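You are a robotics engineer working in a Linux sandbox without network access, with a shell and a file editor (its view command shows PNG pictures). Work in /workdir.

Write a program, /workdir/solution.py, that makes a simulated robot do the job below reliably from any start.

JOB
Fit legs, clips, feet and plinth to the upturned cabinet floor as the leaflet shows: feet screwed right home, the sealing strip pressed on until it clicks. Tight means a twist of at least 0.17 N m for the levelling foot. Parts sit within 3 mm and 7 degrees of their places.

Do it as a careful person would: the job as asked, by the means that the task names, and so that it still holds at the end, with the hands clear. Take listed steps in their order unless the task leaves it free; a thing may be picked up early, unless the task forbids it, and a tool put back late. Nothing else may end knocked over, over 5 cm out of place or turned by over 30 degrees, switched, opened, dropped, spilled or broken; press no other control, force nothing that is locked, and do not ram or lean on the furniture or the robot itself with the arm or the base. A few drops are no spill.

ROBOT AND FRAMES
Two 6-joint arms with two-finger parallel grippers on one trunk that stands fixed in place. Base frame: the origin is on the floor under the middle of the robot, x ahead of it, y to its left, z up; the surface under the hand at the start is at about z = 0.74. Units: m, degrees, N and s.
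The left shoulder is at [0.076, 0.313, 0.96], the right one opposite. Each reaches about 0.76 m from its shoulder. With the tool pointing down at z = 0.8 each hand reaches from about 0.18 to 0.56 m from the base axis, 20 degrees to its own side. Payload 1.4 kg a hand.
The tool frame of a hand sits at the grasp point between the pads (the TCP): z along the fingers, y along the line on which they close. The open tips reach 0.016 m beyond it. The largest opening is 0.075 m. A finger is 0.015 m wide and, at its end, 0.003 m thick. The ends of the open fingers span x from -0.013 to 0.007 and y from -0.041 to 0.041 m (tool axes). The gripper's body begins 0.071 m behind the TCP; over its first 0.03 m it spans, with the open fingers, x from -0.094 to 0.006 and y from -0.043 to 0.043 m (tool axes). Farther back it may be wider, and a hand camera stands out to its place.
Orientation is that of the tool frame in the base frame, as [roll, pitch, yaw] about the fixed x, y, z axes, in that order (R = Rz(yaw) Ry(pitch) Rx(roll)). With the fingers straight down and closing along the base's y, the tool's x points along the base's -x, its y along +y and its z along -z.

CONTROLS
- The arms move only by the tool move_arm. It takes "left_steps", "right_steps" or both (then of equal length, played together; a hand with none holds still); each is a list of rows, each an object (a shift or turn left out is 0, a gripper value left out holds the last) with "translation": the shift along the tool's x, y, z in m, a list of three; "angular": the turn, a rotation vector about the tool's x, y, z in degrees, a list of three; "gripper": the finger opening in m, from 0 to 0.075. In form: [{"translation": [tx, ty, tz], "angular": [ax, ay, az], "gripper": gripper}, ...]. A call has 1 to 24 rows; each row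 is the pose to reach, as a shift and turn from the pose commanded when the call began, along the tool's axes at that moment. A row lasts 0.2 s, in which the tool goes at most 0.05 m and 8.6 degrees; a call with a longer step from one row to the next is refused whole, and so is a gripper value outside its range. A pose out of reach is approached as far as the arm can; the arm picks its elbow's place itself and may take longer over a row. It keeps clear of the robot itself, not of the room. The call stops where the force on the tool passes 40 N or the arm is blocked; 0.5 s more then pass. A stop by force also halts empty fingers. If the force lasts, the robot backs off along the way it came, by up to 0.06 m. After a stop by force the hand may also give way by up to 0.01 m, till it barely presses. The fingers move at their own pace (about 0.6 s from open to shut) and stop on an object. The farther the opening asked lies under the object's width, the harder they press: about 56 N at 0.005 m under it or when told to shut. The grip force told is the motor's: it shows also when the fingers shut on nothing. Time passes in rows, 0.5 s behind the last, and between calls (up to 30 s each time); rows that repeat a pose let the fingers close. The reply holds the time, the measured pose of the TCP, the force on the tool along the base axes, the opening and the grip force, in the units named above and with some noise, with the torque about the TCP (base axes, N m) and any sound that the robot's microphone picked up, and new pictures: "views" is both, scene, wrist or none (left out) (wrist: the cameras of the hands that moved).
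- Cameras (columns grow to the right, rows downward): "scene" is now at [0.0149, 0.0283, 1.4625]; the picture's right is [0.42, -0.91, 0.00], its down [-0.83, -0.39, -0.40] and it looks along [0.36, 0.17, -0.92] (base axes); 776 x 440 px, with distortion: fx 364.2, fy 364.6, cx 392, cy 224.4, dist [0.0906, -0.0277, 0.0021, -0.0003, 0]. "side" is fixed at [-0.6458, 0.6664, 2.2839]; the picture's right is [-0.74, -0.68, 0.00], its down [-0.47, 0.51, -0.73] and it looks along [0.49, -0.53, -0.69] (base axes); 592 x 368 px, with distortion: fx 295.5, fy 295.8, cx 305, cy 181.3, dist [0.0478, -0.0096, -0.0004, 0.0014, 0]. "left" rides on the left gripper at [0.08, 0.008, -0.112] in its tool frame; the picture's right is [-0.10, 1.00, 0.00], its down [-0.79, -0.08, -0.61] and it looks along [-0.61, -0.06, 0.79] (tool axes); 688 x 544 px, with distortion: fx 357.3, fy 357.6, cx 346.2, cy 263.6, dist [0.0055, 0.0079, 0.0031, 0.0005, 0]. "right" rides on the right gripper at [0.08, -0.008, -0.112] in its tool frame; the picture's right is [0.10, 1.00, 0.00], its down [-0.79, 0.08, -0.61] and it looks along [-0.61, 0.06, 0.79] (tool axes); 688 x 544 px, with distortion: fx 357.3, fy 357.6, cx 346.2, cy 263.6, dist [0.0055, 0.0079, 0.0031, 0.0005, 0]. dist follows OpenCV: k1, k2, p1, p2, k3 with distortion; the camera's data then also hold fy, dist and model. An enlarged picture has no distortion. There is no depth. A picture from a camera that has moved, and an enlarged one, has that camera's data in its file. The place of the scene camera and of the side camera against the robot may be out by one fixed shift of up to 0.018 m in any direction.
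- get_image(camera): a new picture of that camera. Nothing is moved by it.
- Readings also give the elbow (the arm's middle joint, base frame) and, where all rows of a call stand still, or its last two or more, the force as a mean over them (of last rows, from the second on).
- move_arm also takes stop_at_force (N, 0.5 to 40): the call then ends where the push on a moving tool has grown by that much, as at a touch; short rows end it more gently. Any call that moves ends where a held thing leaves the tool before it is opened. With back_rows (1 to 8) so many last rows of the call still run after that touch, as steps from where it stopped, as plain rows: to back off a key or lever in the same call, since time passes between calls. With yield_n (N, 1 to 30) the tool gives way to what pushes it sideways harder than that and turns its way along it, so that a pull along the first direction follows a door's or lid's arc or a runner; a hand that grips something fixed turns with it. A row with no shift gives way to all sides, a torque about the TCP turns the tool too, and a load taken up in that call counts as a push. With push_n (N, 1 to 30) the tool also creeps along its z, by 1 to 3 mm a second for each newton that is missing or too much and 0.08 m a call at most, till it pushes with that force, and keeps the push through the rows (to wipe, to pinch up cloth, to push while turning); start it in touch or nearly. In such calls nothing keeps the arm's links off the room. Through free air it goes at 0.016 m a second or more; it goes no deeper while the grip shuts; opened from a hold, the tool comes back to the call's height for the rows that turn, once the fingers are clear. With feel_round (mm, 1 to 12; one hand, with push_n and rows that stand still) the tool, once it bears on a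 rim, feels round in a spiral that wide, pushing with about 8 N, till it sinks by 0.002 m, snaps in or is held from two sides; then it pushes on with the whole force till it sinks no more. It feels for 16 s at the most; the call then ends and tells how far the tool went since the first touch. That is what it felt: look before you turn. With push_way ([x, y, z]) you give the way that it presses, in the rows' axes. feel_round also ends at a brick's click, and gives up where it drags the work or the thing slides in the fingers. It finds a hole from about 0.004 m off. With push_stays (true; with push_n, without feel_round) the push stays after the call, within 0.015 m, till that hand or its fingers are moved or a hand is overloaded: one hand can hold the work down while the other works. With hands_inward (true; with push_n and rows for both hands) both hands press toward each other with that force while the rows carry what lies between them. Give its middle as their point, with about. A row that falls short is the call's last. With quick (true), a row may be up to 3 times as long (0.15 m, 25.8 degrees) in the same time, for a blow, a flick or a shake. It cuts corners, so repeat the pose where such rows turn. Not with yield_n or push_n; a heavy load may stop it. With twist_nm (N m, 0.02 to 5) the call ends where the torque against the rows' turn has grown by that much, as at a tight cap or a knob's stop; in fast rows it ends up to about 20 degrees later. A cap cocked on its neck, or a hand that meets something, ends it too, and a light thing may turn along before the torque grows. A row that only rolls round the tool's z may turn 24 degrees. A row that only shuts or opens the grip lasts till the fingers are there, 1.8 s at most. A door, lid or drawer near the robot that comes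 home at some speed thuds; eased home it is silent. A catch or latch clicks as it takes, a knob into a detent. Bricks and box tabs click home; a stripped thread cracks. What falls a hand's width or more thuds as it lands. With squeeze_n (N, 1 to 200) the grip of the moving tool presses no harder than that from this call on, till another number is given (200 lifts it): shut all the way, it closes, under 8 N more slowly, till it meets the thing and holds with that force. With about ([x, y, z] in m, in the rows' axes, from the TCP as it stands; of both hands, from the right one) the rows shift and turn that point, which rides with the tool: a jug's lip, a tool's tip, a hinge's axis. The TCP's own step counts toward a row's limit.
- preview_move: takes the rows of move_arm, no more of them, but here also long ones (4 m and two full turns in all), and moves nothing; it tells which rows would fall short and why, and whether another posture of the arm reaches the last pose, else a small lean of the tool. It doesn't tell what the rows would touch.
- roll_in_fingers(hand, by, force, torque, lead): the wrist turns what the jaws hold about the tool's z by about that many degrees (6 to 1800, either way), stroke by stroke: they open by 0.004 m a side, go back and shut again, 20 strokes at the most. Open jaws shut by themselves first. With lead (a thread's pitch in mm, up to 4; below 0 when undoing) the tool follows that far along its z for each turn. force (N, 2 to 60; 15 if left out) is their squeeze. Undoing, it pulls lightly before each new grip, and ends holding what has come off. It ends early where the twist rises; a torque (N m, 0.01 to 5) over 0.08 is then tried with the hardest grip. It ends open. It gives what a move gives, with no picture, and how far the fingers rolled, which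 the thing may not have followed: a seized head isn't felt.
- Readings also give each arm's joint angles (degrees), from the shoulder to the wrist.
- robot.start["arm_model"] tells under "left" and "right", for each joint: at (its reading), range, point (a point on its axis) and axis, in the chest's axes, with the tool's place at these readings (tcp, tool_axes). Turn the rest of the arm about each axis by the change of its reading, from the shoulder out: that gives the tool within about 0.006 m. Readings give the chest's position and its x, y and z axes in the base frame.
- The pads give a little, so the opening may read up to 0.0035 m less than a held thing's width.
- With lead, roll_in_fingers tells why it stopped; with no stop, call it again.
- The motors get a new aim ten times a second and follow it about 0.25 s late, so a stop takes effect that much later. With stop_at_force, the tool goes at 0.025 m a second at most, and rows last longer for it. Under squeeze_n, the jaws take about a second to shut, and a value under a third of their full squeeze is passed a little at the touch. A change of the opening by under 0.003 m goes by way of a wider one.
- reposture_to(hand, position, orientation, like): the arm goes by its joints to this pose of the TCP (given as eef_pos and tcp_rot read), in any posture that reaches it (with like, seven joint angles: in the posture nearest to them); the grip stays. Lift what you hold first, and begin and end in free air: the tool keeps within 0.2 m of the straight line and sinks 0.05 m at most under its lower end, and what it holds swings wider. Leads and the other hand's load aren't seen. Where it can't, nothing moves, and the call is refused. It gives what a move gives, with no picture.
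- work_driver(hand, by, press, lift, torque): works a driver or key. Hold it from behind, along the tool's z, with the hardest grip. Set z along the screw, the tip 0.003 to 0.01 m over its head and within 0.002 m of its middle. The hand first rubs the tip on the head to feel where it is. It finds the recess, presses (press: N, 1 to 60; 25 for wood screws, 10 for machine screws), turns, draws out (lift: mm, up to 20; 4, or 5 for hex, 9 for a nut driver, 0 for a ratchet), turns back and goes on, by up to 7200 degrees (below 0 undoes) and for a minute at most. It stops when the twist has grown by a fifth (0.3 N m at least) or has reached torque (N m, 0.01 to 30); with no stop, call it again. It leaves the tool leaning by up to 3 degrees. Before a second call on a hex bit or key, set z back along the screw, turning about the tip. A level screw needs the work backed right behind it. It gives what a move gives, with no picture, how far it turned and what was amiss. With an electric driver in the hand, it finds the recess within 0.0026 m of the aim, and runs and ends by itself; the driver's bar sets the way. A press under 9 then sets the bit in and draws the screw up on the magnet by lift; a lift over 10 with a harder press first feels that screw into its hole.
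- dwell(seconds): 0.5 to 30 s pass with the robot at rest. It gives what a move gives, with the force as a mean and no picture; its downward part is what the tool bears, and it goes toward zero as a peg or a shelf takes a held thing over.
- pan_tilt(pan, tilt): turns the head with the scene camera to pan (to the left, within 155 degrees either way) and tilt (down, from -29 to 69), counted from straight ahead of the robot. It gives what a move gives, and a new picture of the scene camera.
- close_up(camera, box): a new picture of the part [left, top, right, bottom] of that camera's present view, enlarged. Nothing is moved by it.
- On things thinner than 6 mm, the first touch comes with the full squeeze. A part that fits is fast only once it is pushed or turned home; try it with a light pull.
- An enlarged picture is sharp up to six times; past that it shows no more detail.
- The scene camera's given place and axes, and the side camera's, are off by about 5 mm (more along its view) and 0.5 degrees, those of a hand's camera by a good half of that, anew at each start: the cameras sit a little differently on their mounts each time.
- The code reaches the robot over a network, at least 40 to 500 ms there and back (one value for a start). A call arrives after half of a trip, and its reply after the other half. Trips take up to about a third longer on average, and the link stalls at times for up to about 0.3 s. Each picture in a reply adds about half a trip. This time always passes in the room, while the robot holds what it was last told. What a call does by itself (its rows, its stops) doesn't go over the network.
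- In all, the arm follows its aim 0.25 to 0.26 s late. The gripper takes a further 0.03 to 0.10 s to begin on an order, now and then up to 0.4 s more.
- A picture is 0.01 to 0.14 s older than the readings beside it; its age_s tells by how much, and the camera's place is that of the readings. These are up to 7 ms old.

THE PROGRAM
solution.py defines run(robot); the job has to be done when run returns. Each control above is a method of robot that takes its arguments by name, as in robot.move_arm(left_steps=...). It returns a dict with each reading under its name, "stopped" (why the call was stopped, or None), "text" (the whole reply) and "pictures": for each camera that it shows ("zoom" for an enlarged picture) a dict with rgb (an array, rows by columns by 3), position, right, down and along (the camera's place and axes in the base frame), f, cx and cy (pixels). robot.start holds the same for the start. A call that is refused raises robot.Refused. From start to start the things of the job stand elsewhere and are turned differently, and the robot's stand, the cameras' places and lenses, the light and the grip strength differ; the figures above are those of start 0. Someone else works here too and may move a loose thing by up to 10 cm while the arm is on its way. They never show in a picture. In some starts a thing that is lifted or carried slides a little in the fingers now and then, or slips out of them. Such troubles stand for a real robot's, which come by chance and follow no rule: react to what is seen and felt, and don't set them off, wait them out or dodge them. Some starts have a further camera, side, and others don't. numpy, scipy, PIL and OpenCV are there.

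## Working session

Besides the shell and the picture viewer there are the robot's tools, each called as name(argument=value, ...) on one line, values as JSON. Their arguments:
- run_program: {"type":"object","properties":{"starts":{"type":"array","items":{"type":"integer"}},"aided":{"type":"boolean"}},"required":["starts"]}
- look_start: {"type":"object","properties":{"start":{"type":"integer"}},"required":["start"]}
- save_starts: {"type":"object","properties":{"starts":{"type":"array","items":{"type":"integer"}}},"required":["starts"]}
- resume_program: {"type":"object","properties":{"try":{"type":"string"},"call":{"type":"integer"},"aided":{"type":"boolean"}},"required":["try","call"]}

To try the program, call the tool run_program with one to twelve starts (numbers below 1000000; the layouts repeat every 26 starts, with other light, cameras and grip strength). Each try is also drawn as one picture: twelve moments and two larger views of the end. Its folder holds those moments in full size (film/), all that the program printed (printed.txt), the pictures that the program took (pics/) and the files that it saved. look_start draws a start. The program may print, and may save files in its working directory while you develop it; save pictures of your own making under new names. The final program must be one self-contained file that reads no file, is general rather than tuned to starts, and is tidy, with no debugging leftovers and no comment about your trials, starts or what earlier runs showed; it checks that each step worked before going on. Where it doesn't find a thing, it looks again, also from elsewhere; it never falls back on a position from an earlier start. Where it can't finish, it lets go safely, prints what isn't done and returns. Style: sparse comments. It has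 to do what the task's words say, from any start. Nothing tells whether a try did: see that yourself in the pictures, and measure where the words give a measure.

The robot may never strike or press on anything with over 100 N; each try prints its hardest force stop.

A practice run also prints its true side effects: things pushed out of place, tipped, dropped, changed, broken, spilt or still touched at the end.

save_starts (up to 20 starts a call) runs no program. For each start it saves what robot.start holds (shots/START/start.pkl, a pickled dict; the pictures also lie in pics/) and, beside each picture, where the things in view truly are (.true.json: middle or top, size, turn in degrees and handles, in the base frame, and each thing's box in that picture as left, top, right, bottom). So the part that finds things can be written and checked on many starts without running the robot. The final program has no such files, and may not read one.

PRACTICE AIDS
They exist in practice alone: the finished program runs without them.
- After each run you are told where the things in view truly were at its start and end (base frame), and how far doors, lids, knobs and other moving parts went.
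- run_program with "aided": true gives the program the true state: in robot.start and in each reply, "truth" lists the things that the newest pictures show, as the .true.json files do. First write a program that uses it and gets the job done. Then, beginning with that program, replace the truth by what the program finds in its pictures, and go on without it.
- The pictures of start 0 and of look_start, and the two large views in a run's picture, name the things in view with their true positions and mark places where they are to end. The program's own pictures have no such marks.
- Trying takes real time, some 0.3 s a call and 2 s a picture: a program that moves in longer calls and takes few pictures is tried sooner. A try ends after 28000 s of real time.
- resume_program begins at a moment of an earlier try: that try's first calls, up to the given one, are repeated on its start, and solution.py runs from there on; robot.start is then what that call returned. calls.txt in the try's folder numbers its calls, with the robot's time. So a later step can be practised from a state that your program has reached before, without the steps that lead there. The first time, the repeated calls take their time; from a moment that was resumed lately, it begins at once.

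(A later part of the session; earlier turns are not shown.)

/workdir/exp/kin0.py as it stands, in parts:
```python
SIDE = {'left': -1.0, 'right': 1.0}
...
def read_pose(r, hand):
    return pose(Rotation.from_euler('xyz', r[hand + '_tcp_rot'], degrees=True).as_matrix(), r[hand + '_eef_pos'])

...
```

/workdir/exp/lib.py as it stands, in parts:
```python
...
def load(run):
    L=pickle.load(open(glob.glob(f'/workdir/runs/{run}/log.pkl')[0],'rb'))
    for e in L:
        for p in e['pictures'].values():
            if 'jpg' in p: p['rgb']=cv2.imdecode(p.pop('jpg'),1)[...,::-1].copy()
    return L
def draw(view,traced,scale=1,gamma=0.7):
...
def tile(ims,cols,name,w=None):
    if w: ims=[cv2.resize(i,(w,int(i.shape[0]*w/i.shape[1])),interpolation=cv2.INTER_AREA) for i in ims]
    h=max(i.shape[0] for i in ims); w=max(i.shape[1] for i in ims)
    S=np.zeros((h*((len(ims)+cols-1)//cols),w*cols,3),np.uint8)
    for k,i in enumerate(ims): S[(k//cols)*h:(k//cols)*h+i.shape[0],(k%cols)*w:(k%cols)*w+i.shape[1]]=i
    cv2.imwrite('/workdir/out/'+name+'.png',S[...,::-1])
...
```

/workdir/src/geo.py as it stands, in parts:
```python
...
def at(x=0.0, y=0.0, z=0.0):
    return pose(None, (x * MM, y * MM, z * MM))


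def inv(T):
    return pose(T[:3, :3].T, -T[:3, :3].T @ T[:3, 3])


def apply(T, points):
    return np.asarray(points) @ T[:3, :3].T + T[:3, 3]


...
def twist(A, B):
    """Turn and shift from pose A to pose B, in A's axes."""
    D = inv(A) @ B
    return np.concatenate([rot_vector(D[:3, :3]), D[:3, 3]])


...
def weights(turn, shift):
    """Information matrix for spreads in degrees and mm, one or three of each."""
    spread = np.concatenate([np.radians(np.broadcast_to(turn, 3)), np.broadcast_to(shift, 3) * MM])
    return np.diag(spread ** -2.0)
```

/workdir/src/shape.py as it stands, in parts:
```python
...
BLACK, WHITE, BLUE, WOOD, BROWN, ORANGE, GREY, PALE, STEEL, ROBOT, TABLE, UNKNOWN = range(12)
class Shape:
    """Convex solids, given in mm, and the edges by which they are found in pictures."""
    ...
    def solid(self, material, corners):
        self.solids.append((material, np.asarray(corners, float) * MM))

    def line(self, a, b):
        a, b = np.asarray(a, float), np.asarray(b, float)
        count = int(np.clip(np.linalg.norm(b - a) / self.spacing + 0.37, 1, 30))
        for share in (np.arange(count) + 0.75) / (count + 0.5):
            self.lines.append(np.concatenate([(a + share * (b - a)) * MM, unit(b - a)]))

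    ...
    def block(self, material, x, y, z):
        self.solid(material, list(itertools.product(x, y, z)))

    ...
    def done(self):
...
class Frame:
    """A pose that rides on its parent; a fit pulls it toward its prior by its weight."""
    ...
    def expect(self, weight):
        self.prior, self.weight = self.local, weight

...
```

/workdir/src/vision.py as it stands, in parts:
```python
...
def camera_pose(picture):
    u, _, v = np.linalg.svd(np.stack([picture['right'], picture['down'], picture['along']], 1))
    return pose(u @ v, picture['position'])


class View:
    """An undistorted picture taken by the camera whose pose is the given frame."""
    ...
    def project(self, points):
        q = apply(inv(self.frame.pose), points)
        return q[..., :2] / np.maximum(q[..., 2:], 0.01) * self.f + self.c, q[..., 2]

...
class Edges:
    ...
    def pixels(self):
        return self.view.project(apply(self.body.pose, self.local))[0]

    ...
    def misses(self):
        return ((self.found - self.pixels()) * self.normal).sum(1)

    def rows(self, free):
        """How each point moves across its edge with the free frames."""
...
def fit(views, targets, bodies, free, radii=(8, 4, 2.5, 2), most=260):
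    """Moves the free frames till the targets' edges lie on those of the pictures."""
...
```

View /workdir/out/a.png

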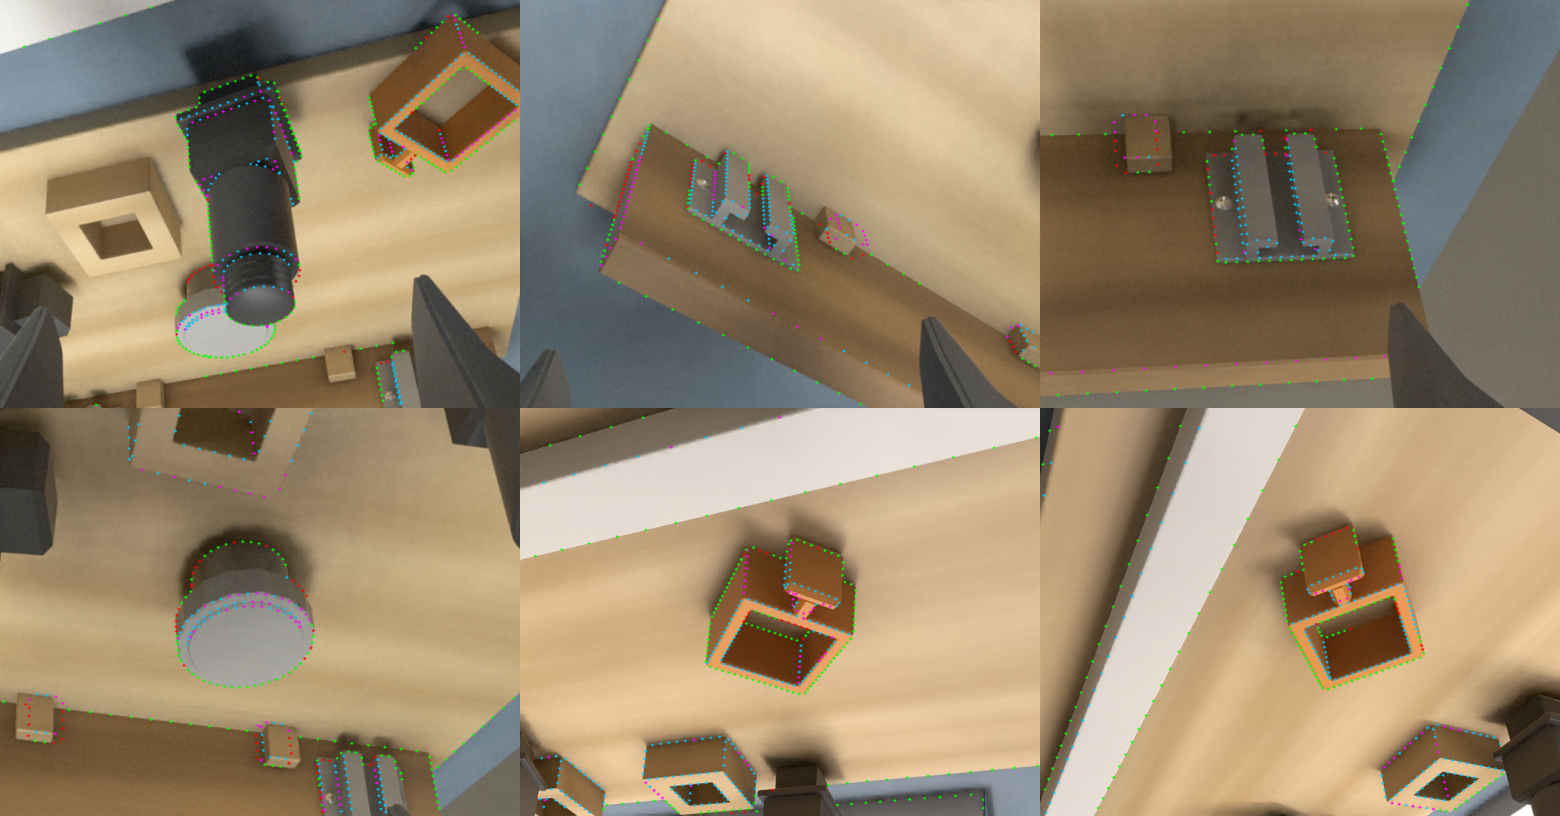

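```bash
cd /workdir && cat > exp/fing.py <<'EOF'
exec(open('/workdir/exp/lib.py').read())
P=dict(z0=12,a0=0.5,b0=7.5,t0=2.5,z1=-15,a1=-20,b1=6,t1=7,z2=-55,a2=-53,b2=4,t2=21,z3=-69,a3=-65,b3=3,t3=22)
def finger(p):
    s=Shape(3)
    secs=[[(p['a%d'%k],0,p['z%d'%k]),(p['b%d'%k],0,p['z%d'%k]),(p['b%d'%k],p['t%d'%k],p['z%d'%k]),(p['a%d'%k]*.7+.3*p['b%d'%k],p['t%d'%k],p['z%d'%k])] for k in range(4)]
    secs=np.array(secs)*[1,p['sg'],1]
    for k,(A,B) in enumerate(zip(secs,secs[1:])):
        s.solid(ROBOT,np.r_[A,B])
        for i in range(3): s.line(A[i],B[i])
    s.line(secs[0][0],secs[0][1]); s.line(secs[0][1],secs[0][2])
    return s.done()
items=[]
for s in range(26):
    d=pickle.load(open(f'/workdir/shots/{s}/start.pkl','rb'))
    for h in SIDE:
        p=d['pictures'][h]; items.append((p,inv(read_pose(d,h))@camera_pose(p),d[h+'_width']))
p0,M0,_=[i for i in items][0]
for n,w in ((7,.02),(13,.02),(19,.02),(25,.02),(31,.02)):
    p=json.load(open('/workdir/runs/006_start0/pics/%03d_left.json'%n)); p['rgb']=cv2.imread('/workdir/runs/006_start0/pics/%03d_left.png'%n)[...,::-1]
    items.append((p,M0,w))
bg=Shape(); bg.block(WOOD,(-3000,1000),(-2000,2000),(400,500)); bg.block(WOOD,(-600,-500),(-2000,2000),(-2000,500)); bg=Frame(np.eye(4),None,bg.done())
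V=[(View(p,Frame(M)),w) for p,M,w in items]
for v,w in V: v.frame.expect(weights(.35,(2,2,3.5)))
for it in range(9):
    sh={s:finger({**P,'sg':s}) for s in (-1,1)}; data=[]
    for v,w in V:
        fs=[Frame(at(0,s*w*500,0),None,sh[s]) for s in (-1,1)]
        body=Shape(); body.block(ROBOT,(-94,8),(-62,62),(-110,-67))
        tr=fit([v],fs,fs+[bg,Frame(np.eye(4),None,body.done())],[v.frame],(16,10,6) if it<2 else (8,4) if it<5 else (4,2.5),400); data.append((v,fs,tr))
    keys='z0 a0 b0 t0 a1 b1 t1 a2 b2 t2 b3 t3'.split()
    # both fingers share the parameters
    class Both: pass
    H=np.zeros((len(keys),)*2); b=np.zeros(len(keys)); n=len(keys)
    alt={s:[finger({**P,'sg':s,k:P[k]+1e-3}) for k in keys] for s in (-1,1)}; rs=[]
    for v,fs,tr in data:
        A=np.zeros((n+6,n+6)); c=np.zeros(n+6)
        for e in tr:
            s=-1 if e.body is fs[0] else 1
            E=sh[s].lines[:,:3]; idx=np.linalg.norm(E[None]-e.local[:,None],axis=2).argmin(1); px=e.pixels()
            K=np.stack([((v.project(apply(e.body.pose,a.lines[idx,:3]))[0]-px)*e.normal).sum(1)*1e3 for a in alt[s]],1)
            m=e.misses(); w=e.trust/(1+(m/(4 if it<4 else 1.5))**2)**2; J=np.c_[K,e.rows([v.frame])]; A+=J.T@(J*w[:,None]); c+=J.T@(w*m); rs.append(m[e.trust>.3])
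        A[n:,n:]+=v.frame.weight; c[n:]+=v.frame.weight@twist(v.frame.local,v.frame.prior)
        X=np.linalg.solve(A[n:,n:],np.c_[A[n:,:n],c[n:]]); H+=A[:n,:n]-A[:n,n:]@X[:,:n]; b+=c[:n]-A[:n,n:]@X[:,n]
    d=np.linalg.solve(H+np.eye(n)*.1,b); P.update({k:P[k]+x for k,x in zip(keys,d)})
print(np.median(abs(np.concatenate(rs))),{k:round(float(x),2) for k,x in P.items()})
T=np.array([twist(v.frame.prior,v.frame.local) for v,w in V]); T=np.c_[np.degrees(T[:,:3]),T[:,3:]*1e3]
print(T[:52].mean(0),T[:52].std(0)); print(T[[14,15,10,11]]); print(T[[0,52,53,54,55,56]])
tile([draw(data[i][0],data[i][2])[170:460,40:650] for i in (0,3,53,55)],2,'a',760)
EOF
python3 exp/fing.py
```

```text
0.17467690664168986 {'z0': 14.72, 'a0': -5.9, 'b0': 6.0, 't0': 2.88, 'z1': -15.0, 'a1': -27.55, 'b1': 7.97, 't1': 6.63, 'z2': -55.0, 'a2': -52.48, 'b2': 12.02, 't2': 18.74, 'z3': -69.0, 'a3': -65.0, 'b3': -5.71, 't3': 31.79}
[ 0.011  0.005  0.037 -0.099 -0.307  0.956] [0.161 0.303 0.216 1.536 1.334 3.232]
[[ 0.056  0.271  0.227 -0.927  0.049  0.581]
 [-0.067 -0.34  -0.084  0.304 -0.477 -3.284]
 [-0.289  0.28   0.131 -0.892  0.505  3.993]
 [-0.147 -0.331 -0.233 -2.708  1.148  0.434]]
[[ 0.008  0.406  0.207 -0.6   -0.344 -0.114]
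 [ 0.056 -0.023 -0.131  0.928 -0.234  0.177]
 [ 0.218 -0.181 -0.265  1.148  0.562 -1.829]
 [ 0.209 -0.099 -0.408  0.951  0.164  1.017]
 [ 0.004  0.017  0.01   0.945  1.823  0.618]
 [ 0.016 -0.006  0.032  0.915  1.836  0.729]]
```

View /workdir/out/a.png

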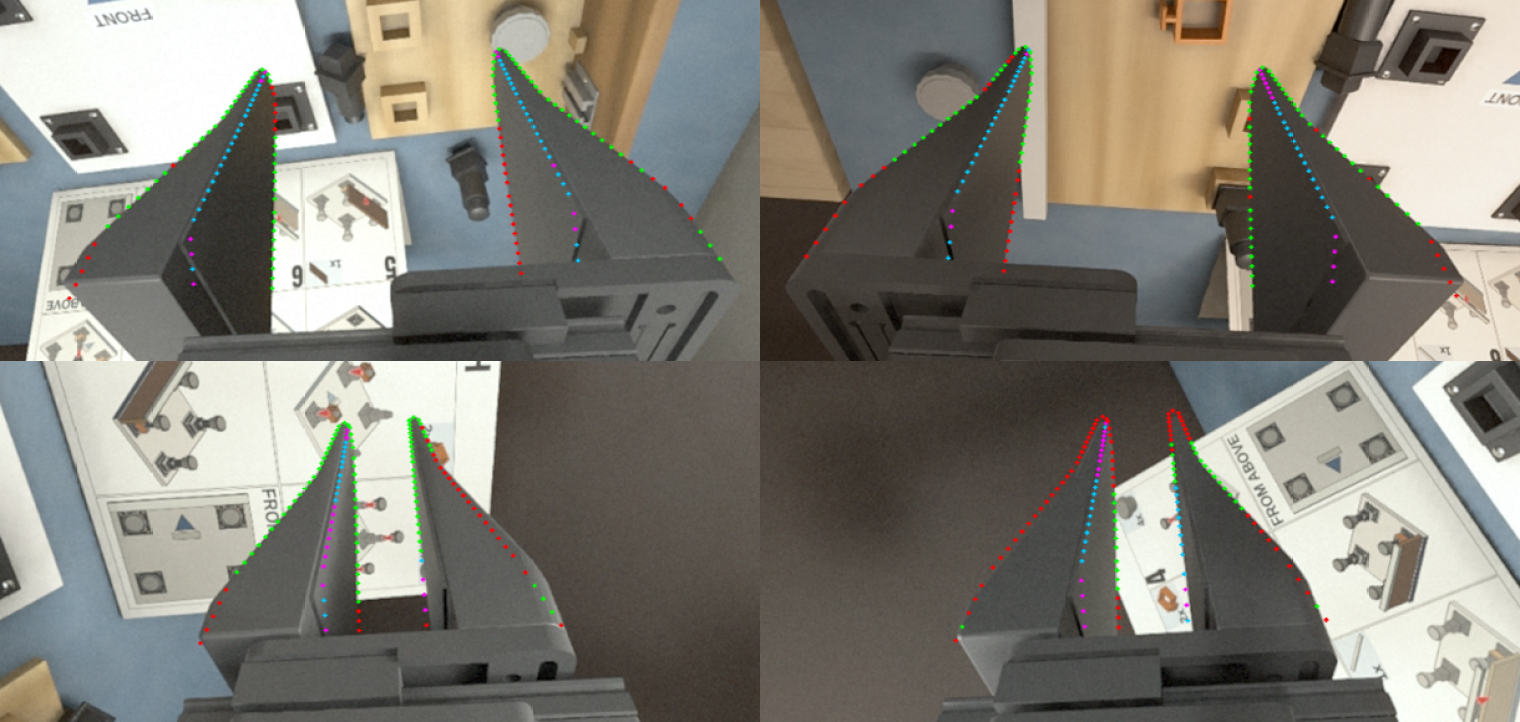

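```bash
cd /workdir && ls -la . src exp tools runs && cat src/geo.py src/shape.py
```

```text
.:
total 52
drwxr-xr-x 10 agent agent  4096 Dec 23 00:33 .
drwxr-xr-x 22 root  root   4096 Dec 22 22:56 ..
drwxr-xr-x  2 agent agent  4096 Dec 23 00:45 exp
drwxr-xr-x  2 agent agent  4096 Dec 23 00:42 out
drwxr-xr-x  2 agent agent  4096 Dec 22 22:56 pics
drwxr-xr-x 11 agent agent  4096 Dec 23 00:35 runs
drwxr-xr-x 28 agent agent  4096 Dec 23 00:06 shots
-rw-r--r--  1 agent agent 10360 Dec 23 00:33 solution.py
drwxr-xr-x  2 agent agent  4096 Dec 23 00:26 src
drwxr-xr-x  3 agent agent  4096 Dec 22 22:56 start0
drwxr-xr-x  2 agent agent  4096 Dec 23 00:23 tools

exp:
total 64
drwxr-xr-x  2 agent agent 4096 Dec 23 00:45 .
drwxr-xr-x 10 agent agent 4096 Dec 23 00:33 ..
-rw-r--r--  1 agent agent 4130 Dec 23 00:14 base0.py
-rw-r--r--  1 agent agent  627 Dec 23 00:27 cal1.py
-rw-r--r--  1 agent agent 2564 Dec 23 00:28 cal2.py
-rw-r--r--  1 agent agent 1074 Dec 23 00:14 e1.py
-rw-r--r--  1 agent agent 1371 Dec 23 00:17 e2.py
-rw-r--r--  1 agent agent 3026 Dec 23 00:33 e3.py
-rw-r--r--  1 agent agent 3150 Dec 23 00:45 fing.py
-rw-r--r--  1 agent agent 2742 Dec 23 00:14 kin0.py
-rw-r--r--  1 agent agent 3780 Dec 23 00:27 lib.py
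-rw-r--r--  1 agent agent 2296 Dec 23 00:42 sh1.py
-rw-r--r--  1 agent agent 6032 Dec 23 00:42 shapes0.py
-rw-r--r--  1 agent agent 2409 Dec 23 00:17 util0.py

runs:
total 44
drwxr-xr-x 11 agent agent 4096 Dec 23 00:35 .
drwxr-xr-x 10 agent agent 4096 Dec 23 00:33 ..
drwxr-xr-x  4 agent agent 4096 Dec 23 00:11 003_start0
drwxr-xr-x  4 agent agent 4096 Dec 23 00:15 004_start0
drwxr-xr-x  4 agent agent 4096 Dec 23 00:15 004_start15
drwxr-xr-x  4 agent agent 4096 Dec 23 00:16 004_start5
drwxr-xr-x  4 agent agent 4096 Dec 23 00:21 005_start5
drwxr-xr-x  4 agent agent 4096 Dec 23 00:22 005_start7
drwxr-xr-x  4 agent agent 4096 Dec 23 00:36 006_start0
drwxr-xr-x  4 agent agent 4096 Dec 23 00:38 006_start15
drwxr-xr-x  4 agent agent 4096 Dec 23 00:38 006_start7

src:
total 32
drwxr-xr-x  2 agent agent  4096 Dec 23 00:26 .
drwxr-xr-x 10 agent agent  4096 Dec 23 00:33 ..
-rw-r--r--  1 agent agent  2183 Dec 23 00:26 geo.py
-rw-r--r--  1 agent agent  7661 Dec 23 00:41 shape.py
-rw-r--r--  1 agent agent 11285 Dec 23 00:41 vision.py

tools:
total 24
drwxr-xr-x  2 agent agent 4096 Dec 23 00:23 .
drwxr-xr-x 10 agent agent 4096 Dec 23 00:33 ..
-rw-r--r--  1 agent agent  696 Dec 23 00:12 lay.py
-rw-r--r--  1 agent agent  638 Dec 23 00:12 lay2.py
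-rw-r--r--  1 agent agent 1547 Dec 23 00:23 rect.py
-rw-r--r--  1 agent agent  708 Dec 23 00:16 sheet.py
import itertools
import math

import cv2
import numpy as np
from scipy.spatial import ConvexHull
from scipy.spatial.transform import Rotation

cv2.setNumThreads(1)

MM = 0.001
UP = np.array([0.0, 0.0, 1.0])


# ---------------------------------------------------------------- geometry

def unit(v):
    v = np.asarray(v, float)
    return v / (np.linalg.norm(v, axis=-1, keepdims=True) + 1e-12)


def rot(vector):
    return cv2.Rodrigues(np.array(vector, float))[0]


def rot_vector(R):
    return Rotation.from_matrix(R).as_rotvec()


def rx(degrees):
    return rot([math.radians(degrees), 0, 0])


def ry(degrees):
    return rot([0, math.radians(degrees), 0])


def rz(degrees):
    return rot([0, 0, math.radians(degrees)])


def pose(R=None, p=(0, 0, 0)):
    T = np.eye(4)
    if R is not None:
        T[:3, :3] = R
    T[:3, 3] = p
    return T


def at(x=0.0, y=0.0, z=0.0):
    return pose(None, (x * MM, y * MM, z * MM))


def inv(T):
    return pose(T[:3, :3].T, -T[:3, :3].T @ T[:3, 3])


def apply(T, points):
    return np.asarray(points) @ T[:3, :3].T + T[:3, 3]


def shifted(T, shift):
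    return pose(T[:3, :3], T[:3, 3] + shift)


def twist(A, B):
    """Turn and shift from pose A to pose B, in A's axes."""
    D = inv(A) @ B
    return np.concatenate([rot_vector(D[:3, :3]), D[:3, 3]])


def twisted(T, step):
    return T @ pose(rot(step[:3]), step[3:])


def gap(A, B):
    """Distance (m) and angle (degrees) between two poses."""
    step = twist(A, B)
    return float(np.linalg.norm(step[3:])), math.degrees(np.linalg.norm(step[:3]))


def blend(A, B, share):
    return twisted(A, share * twist(A, B))


def angle(a, b):
    return math.degrees(math.acos(np.clip(unit(a) @ unit(b), -1, 1)))


def heading(v):
    return math.degrees(math.atan2(v[1], v[0]))


def align(a, b):
    """The least turn that takes direction a to direction b."""
    return rot(unit(np.cross(a, b)) * math.radians(angle(a, b)))


def weights(turn, shift):
    """Information matrix for spreads in degrees and mm, one or three of each."""
    spread = np.concatenate([np.radians(np.broadcast_to(turn, 3)), np.broadcast_to(shift, 3) * MM])
    return np.diag(spread ** -2.0)


# ---------------------------------------------------------------- shapes

FACES = 18
BLACK, WHITE, BLUE, WOOD, BROWN, ORANGE, GREY, PALE, STEEL, ROBOT, TABLE, UNKNOWN = range(12)


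class Shape:
    """Convex solids, given in mm, and the edges by which they are found in pictures."""

    def __init__(self, spacing=4.0):
        self.spacing = spacing
        self.solids, self.lines, self.barrels = [], [], []

    def solid(self, material, corners):
        self.solids.append((material, np.asarray(corners, float) * MM))

    def line(self, a, b):
        a, b = np.asarray(a, float), np.asarray(b, float)
        count = int(np.clip(np.linalg.norm(b - a) / self.spacing + 0.37, 1, 30))
        for share in (np.arange(count) + 0.75) / (count + 0.5):
            self.lines.append(np.concatenate([(a + share * (b - a)) * MM, unit(b - a)]))

    def outline(self, x, y, z):
        corners = np.array(list(itertools.product(x, y, z)), float)
        for i, j in itertools.combinations(range(8), 2):
            if i ^ j in (1, 2, 4):
                self.line(corners[i], corners[j])

    def block(self, material, x, y, z):
        self.solid(material, list(itertools.product(x, y, z)))

    def box(self, material, x, y, z):
        self.block(material, x, y, z)
        self.outline(x, y, z)

    def square(self, material, side, z, cx=0.0, cy=0.0):
        self.box(material, (cx - side / 2, cx + side / 2), (cy - side / 2, cy + side / 2), z)

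    def chamfer(self, material, sides, z):
        rings = [[(x * side / 2, y * side / 2, h) for x, y in ((-1, -1), (1, -1), (1, 1), (-1, 1))]
                 for side, h in zip(sides, z)]
        self.solid(material, rings[0] + rings[1])
        for i in range(4):
            self.line(rings[1][i - 1], rings[1][i])

    def collar(self, material, outer, inner, z, cx=0.0, cy=0.0):
        a, b = outer / 2, inner / 2
        for s in (-1, 1):
            self.block(material, (cx + s * b, cx + s * a), (cy - a, cy + a), z)
            self.block(material, (cx - b, cx + b), (cy + s * b, cy + s * a), z)
        for h in (a, b):
            self.outline((cx - h, cx + h), (cy - h, cy + h), z)

    def circle(self, diameter, z):
        count = int(diameter * math.pi / self.spacing + 0.37)
        for t in np.arange(count) * 2 * math.pi / count:
            c, s = math.cos(t), math.sin(t)
            self.lines.append(np.array([c * diameter / 2 * MM, s * diameter / 2 * MM, z * MM, -s, c, 0]))

    def cylinder(self, material, diameter, z):
        r = diameter / 2 * 1.01
        self.solid(material, [(r * math.cos(t), r * math.sin(t), h)
                              for t in np.arange(16) * math.pi / 8 for h in z])
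        for h in z:
            self.circle(diameter, h)
        count = max(1, int((z[1] - z[0]) / self.spacing * 1.5))
        for share in (np.arange(count) + 0.5) / count:
            self.barrels += [(side * diameter / 2 * MM, (z[0] + share * (z[1] - z[0])) * MM) for side in (-1, 1)]

    def done(self):
        self.planes = np.zeros((len(self.solids), FACES, 4))
        self.planes[:, :, 3] = -1.0
        for planes, (_, corners) in zip(self.planes, self.solids):
            faces = ConvexHull(corners).equations
            faces = faces[np.unique(faces.round(5) + 0.0, axis=0, return_index=True)[1]]
            planes[:len(faces)] = faces
        self.materials = np.array([material for material, _ in self.solids])
        self.centres = np.array([(c.min(0) + c.max(0)) / 2 for _, c in self.solids])
        self.radii = np.array([np.linalg.norm(np.ptp(c, axis=0)) / 2 for _, c in self.solids])
        self.corners = np.concatenate([c for _, c in self.solids])
        self.middle = (self.corners.min(0) + self.corners.max(0)) / 2
        self.radius = np.linalg.norm(self.corners - self.middle, axis=1).max()
        self.lines = np.array(self.lines).reshape(-1, 6)
        self.barrels = np.array(self.barrels).reshape(-1, 2)
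        return self

    def edges(self, eye):
        """Points and directions of the edges, with the contours seen from the eye."""
        if not len(self.barrels):
            return self.lines
        r, z = self.barrels.T
        t = math.atan2(eye[1], eye[0]) + np.sign(r) * np.arccos(np.minimum(abs(r) / (math.hypot(*eye[:2]) + 1e-9), 1))
        contour = np.stack([abs(r) * np.cos(t), abs(r) * np.sin(t), z, 0 * z, 0 * z, 0 * z + 1], 1)
        return np.concatenate([self.lines, contour])


class Frame:
    """A pose that rides on its parent; a fit pulls it toward its prior by its weight."""

    def __init__(self, local, parent=None, shape=None, name=''):
        self.local, self.parent, self.shape, self.name = local, parent, shape, name
        self.expect(weights(30, 100))

    @property
    def pose(self):
        return self.local if self.parent is None else self.parent.pose @ self.local

    @property
    def middle(self):
        return apply(self.pose, self.shape.middle)

    def put(self, T, parent=None):
        self.parent = parent
        self.local = T if parent is None else inv(parent.pose) @ T

    def expect(self, weight):
        self.prior, self.weight = self.local, weight

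    def rides(self, other):
        return self is other or (self.parent is not None and self.parent.rides(other))


class Solids:
    """The solids of some bodies as they stand now, for rays and distances."""

    def __init__(self, bodies):
        planes, centres = [], []
        for body in bodies:
            T = body.pose
            planes.append(body.shape.planes @ inv(T))
            centres.append(apply(T, body.shape.centres))
        self.planes, self.centres = np.concatenate(planes), np.concatenate(centres)
        self.radii = np.concatenate([b.shape.radii for b in bodies])
        self.materials = np.concatenate([b.shape.materials for b in bodies] + [[UNKNOWN]])
        self.owner = np.concatenate([[i] * len(b.shape.radii) for i, b in enumerate(bodies)] + [[-1]])

    def cast(self, eye, rays):
        """Distance, solid and face normal where each unit ray first hits."""
        toward = self.centres - eye
        reach = np.sqrt(np.maximum((toward ** 2).sum(1) - self.radii ** 2, 0))
        ray, solid = np.nonzero(rays @ toward.T >= np.where(reach > 0, reach, -9))
        height = (self.planes[:, :, :3] @ eye + self.planes[:, :, 3])[solid]
        slope = (self.planes[solid, :, :3] @ rays[ray][:, :, None])[:, :, 0] + 1e-12
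        t = -height / slope
        enter = np.where(slope < 0, t, -np.inf)
        face, first = enter.argmax(1), enter.max(1)
        hit = np.flatnonzero((first < np.where(slope > 0, t, np.inf).min(1)) & (first > 0))
        hit = hit[np.argsort(-first[hit])]
        depth, which, normal = np.full(len(rays), 9.0), np.full(len(rays), -1), np.zeros((len(rays), 3))
        depth[ray[hit]], which[ray[hit]] = first[hit], solid[hit]
        normal[ray[hit]] = self.planes[solid[hit], face[hit], :3]
        return depth, which, normal

    def distance(self, points, limit):
        """A lower bound of each point's distance from the solids, capped at limit."""
        out = np.full(len(points), limit)
        low, high = points.min(0), points.max(0)
        near = np.linalg.norm(np.clip(self.centres, low, high) - self.centres, axis=1) < self.radii + limit
        for planes, centre, radius in zip(self.planes[near], self.centres[near], self.radii[near]):
            some = np.flatnonzero(((points - centre) ** 2).sum(1) < (radius + limit) ** 2)
            if len(some):
                planes = planes[planes[:, :3].any(1)]
                out[some] = np.minimum(out[some], (planes[:, :3] @ points[some].T + planes[:, 3:]).max(0))
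        return out
```

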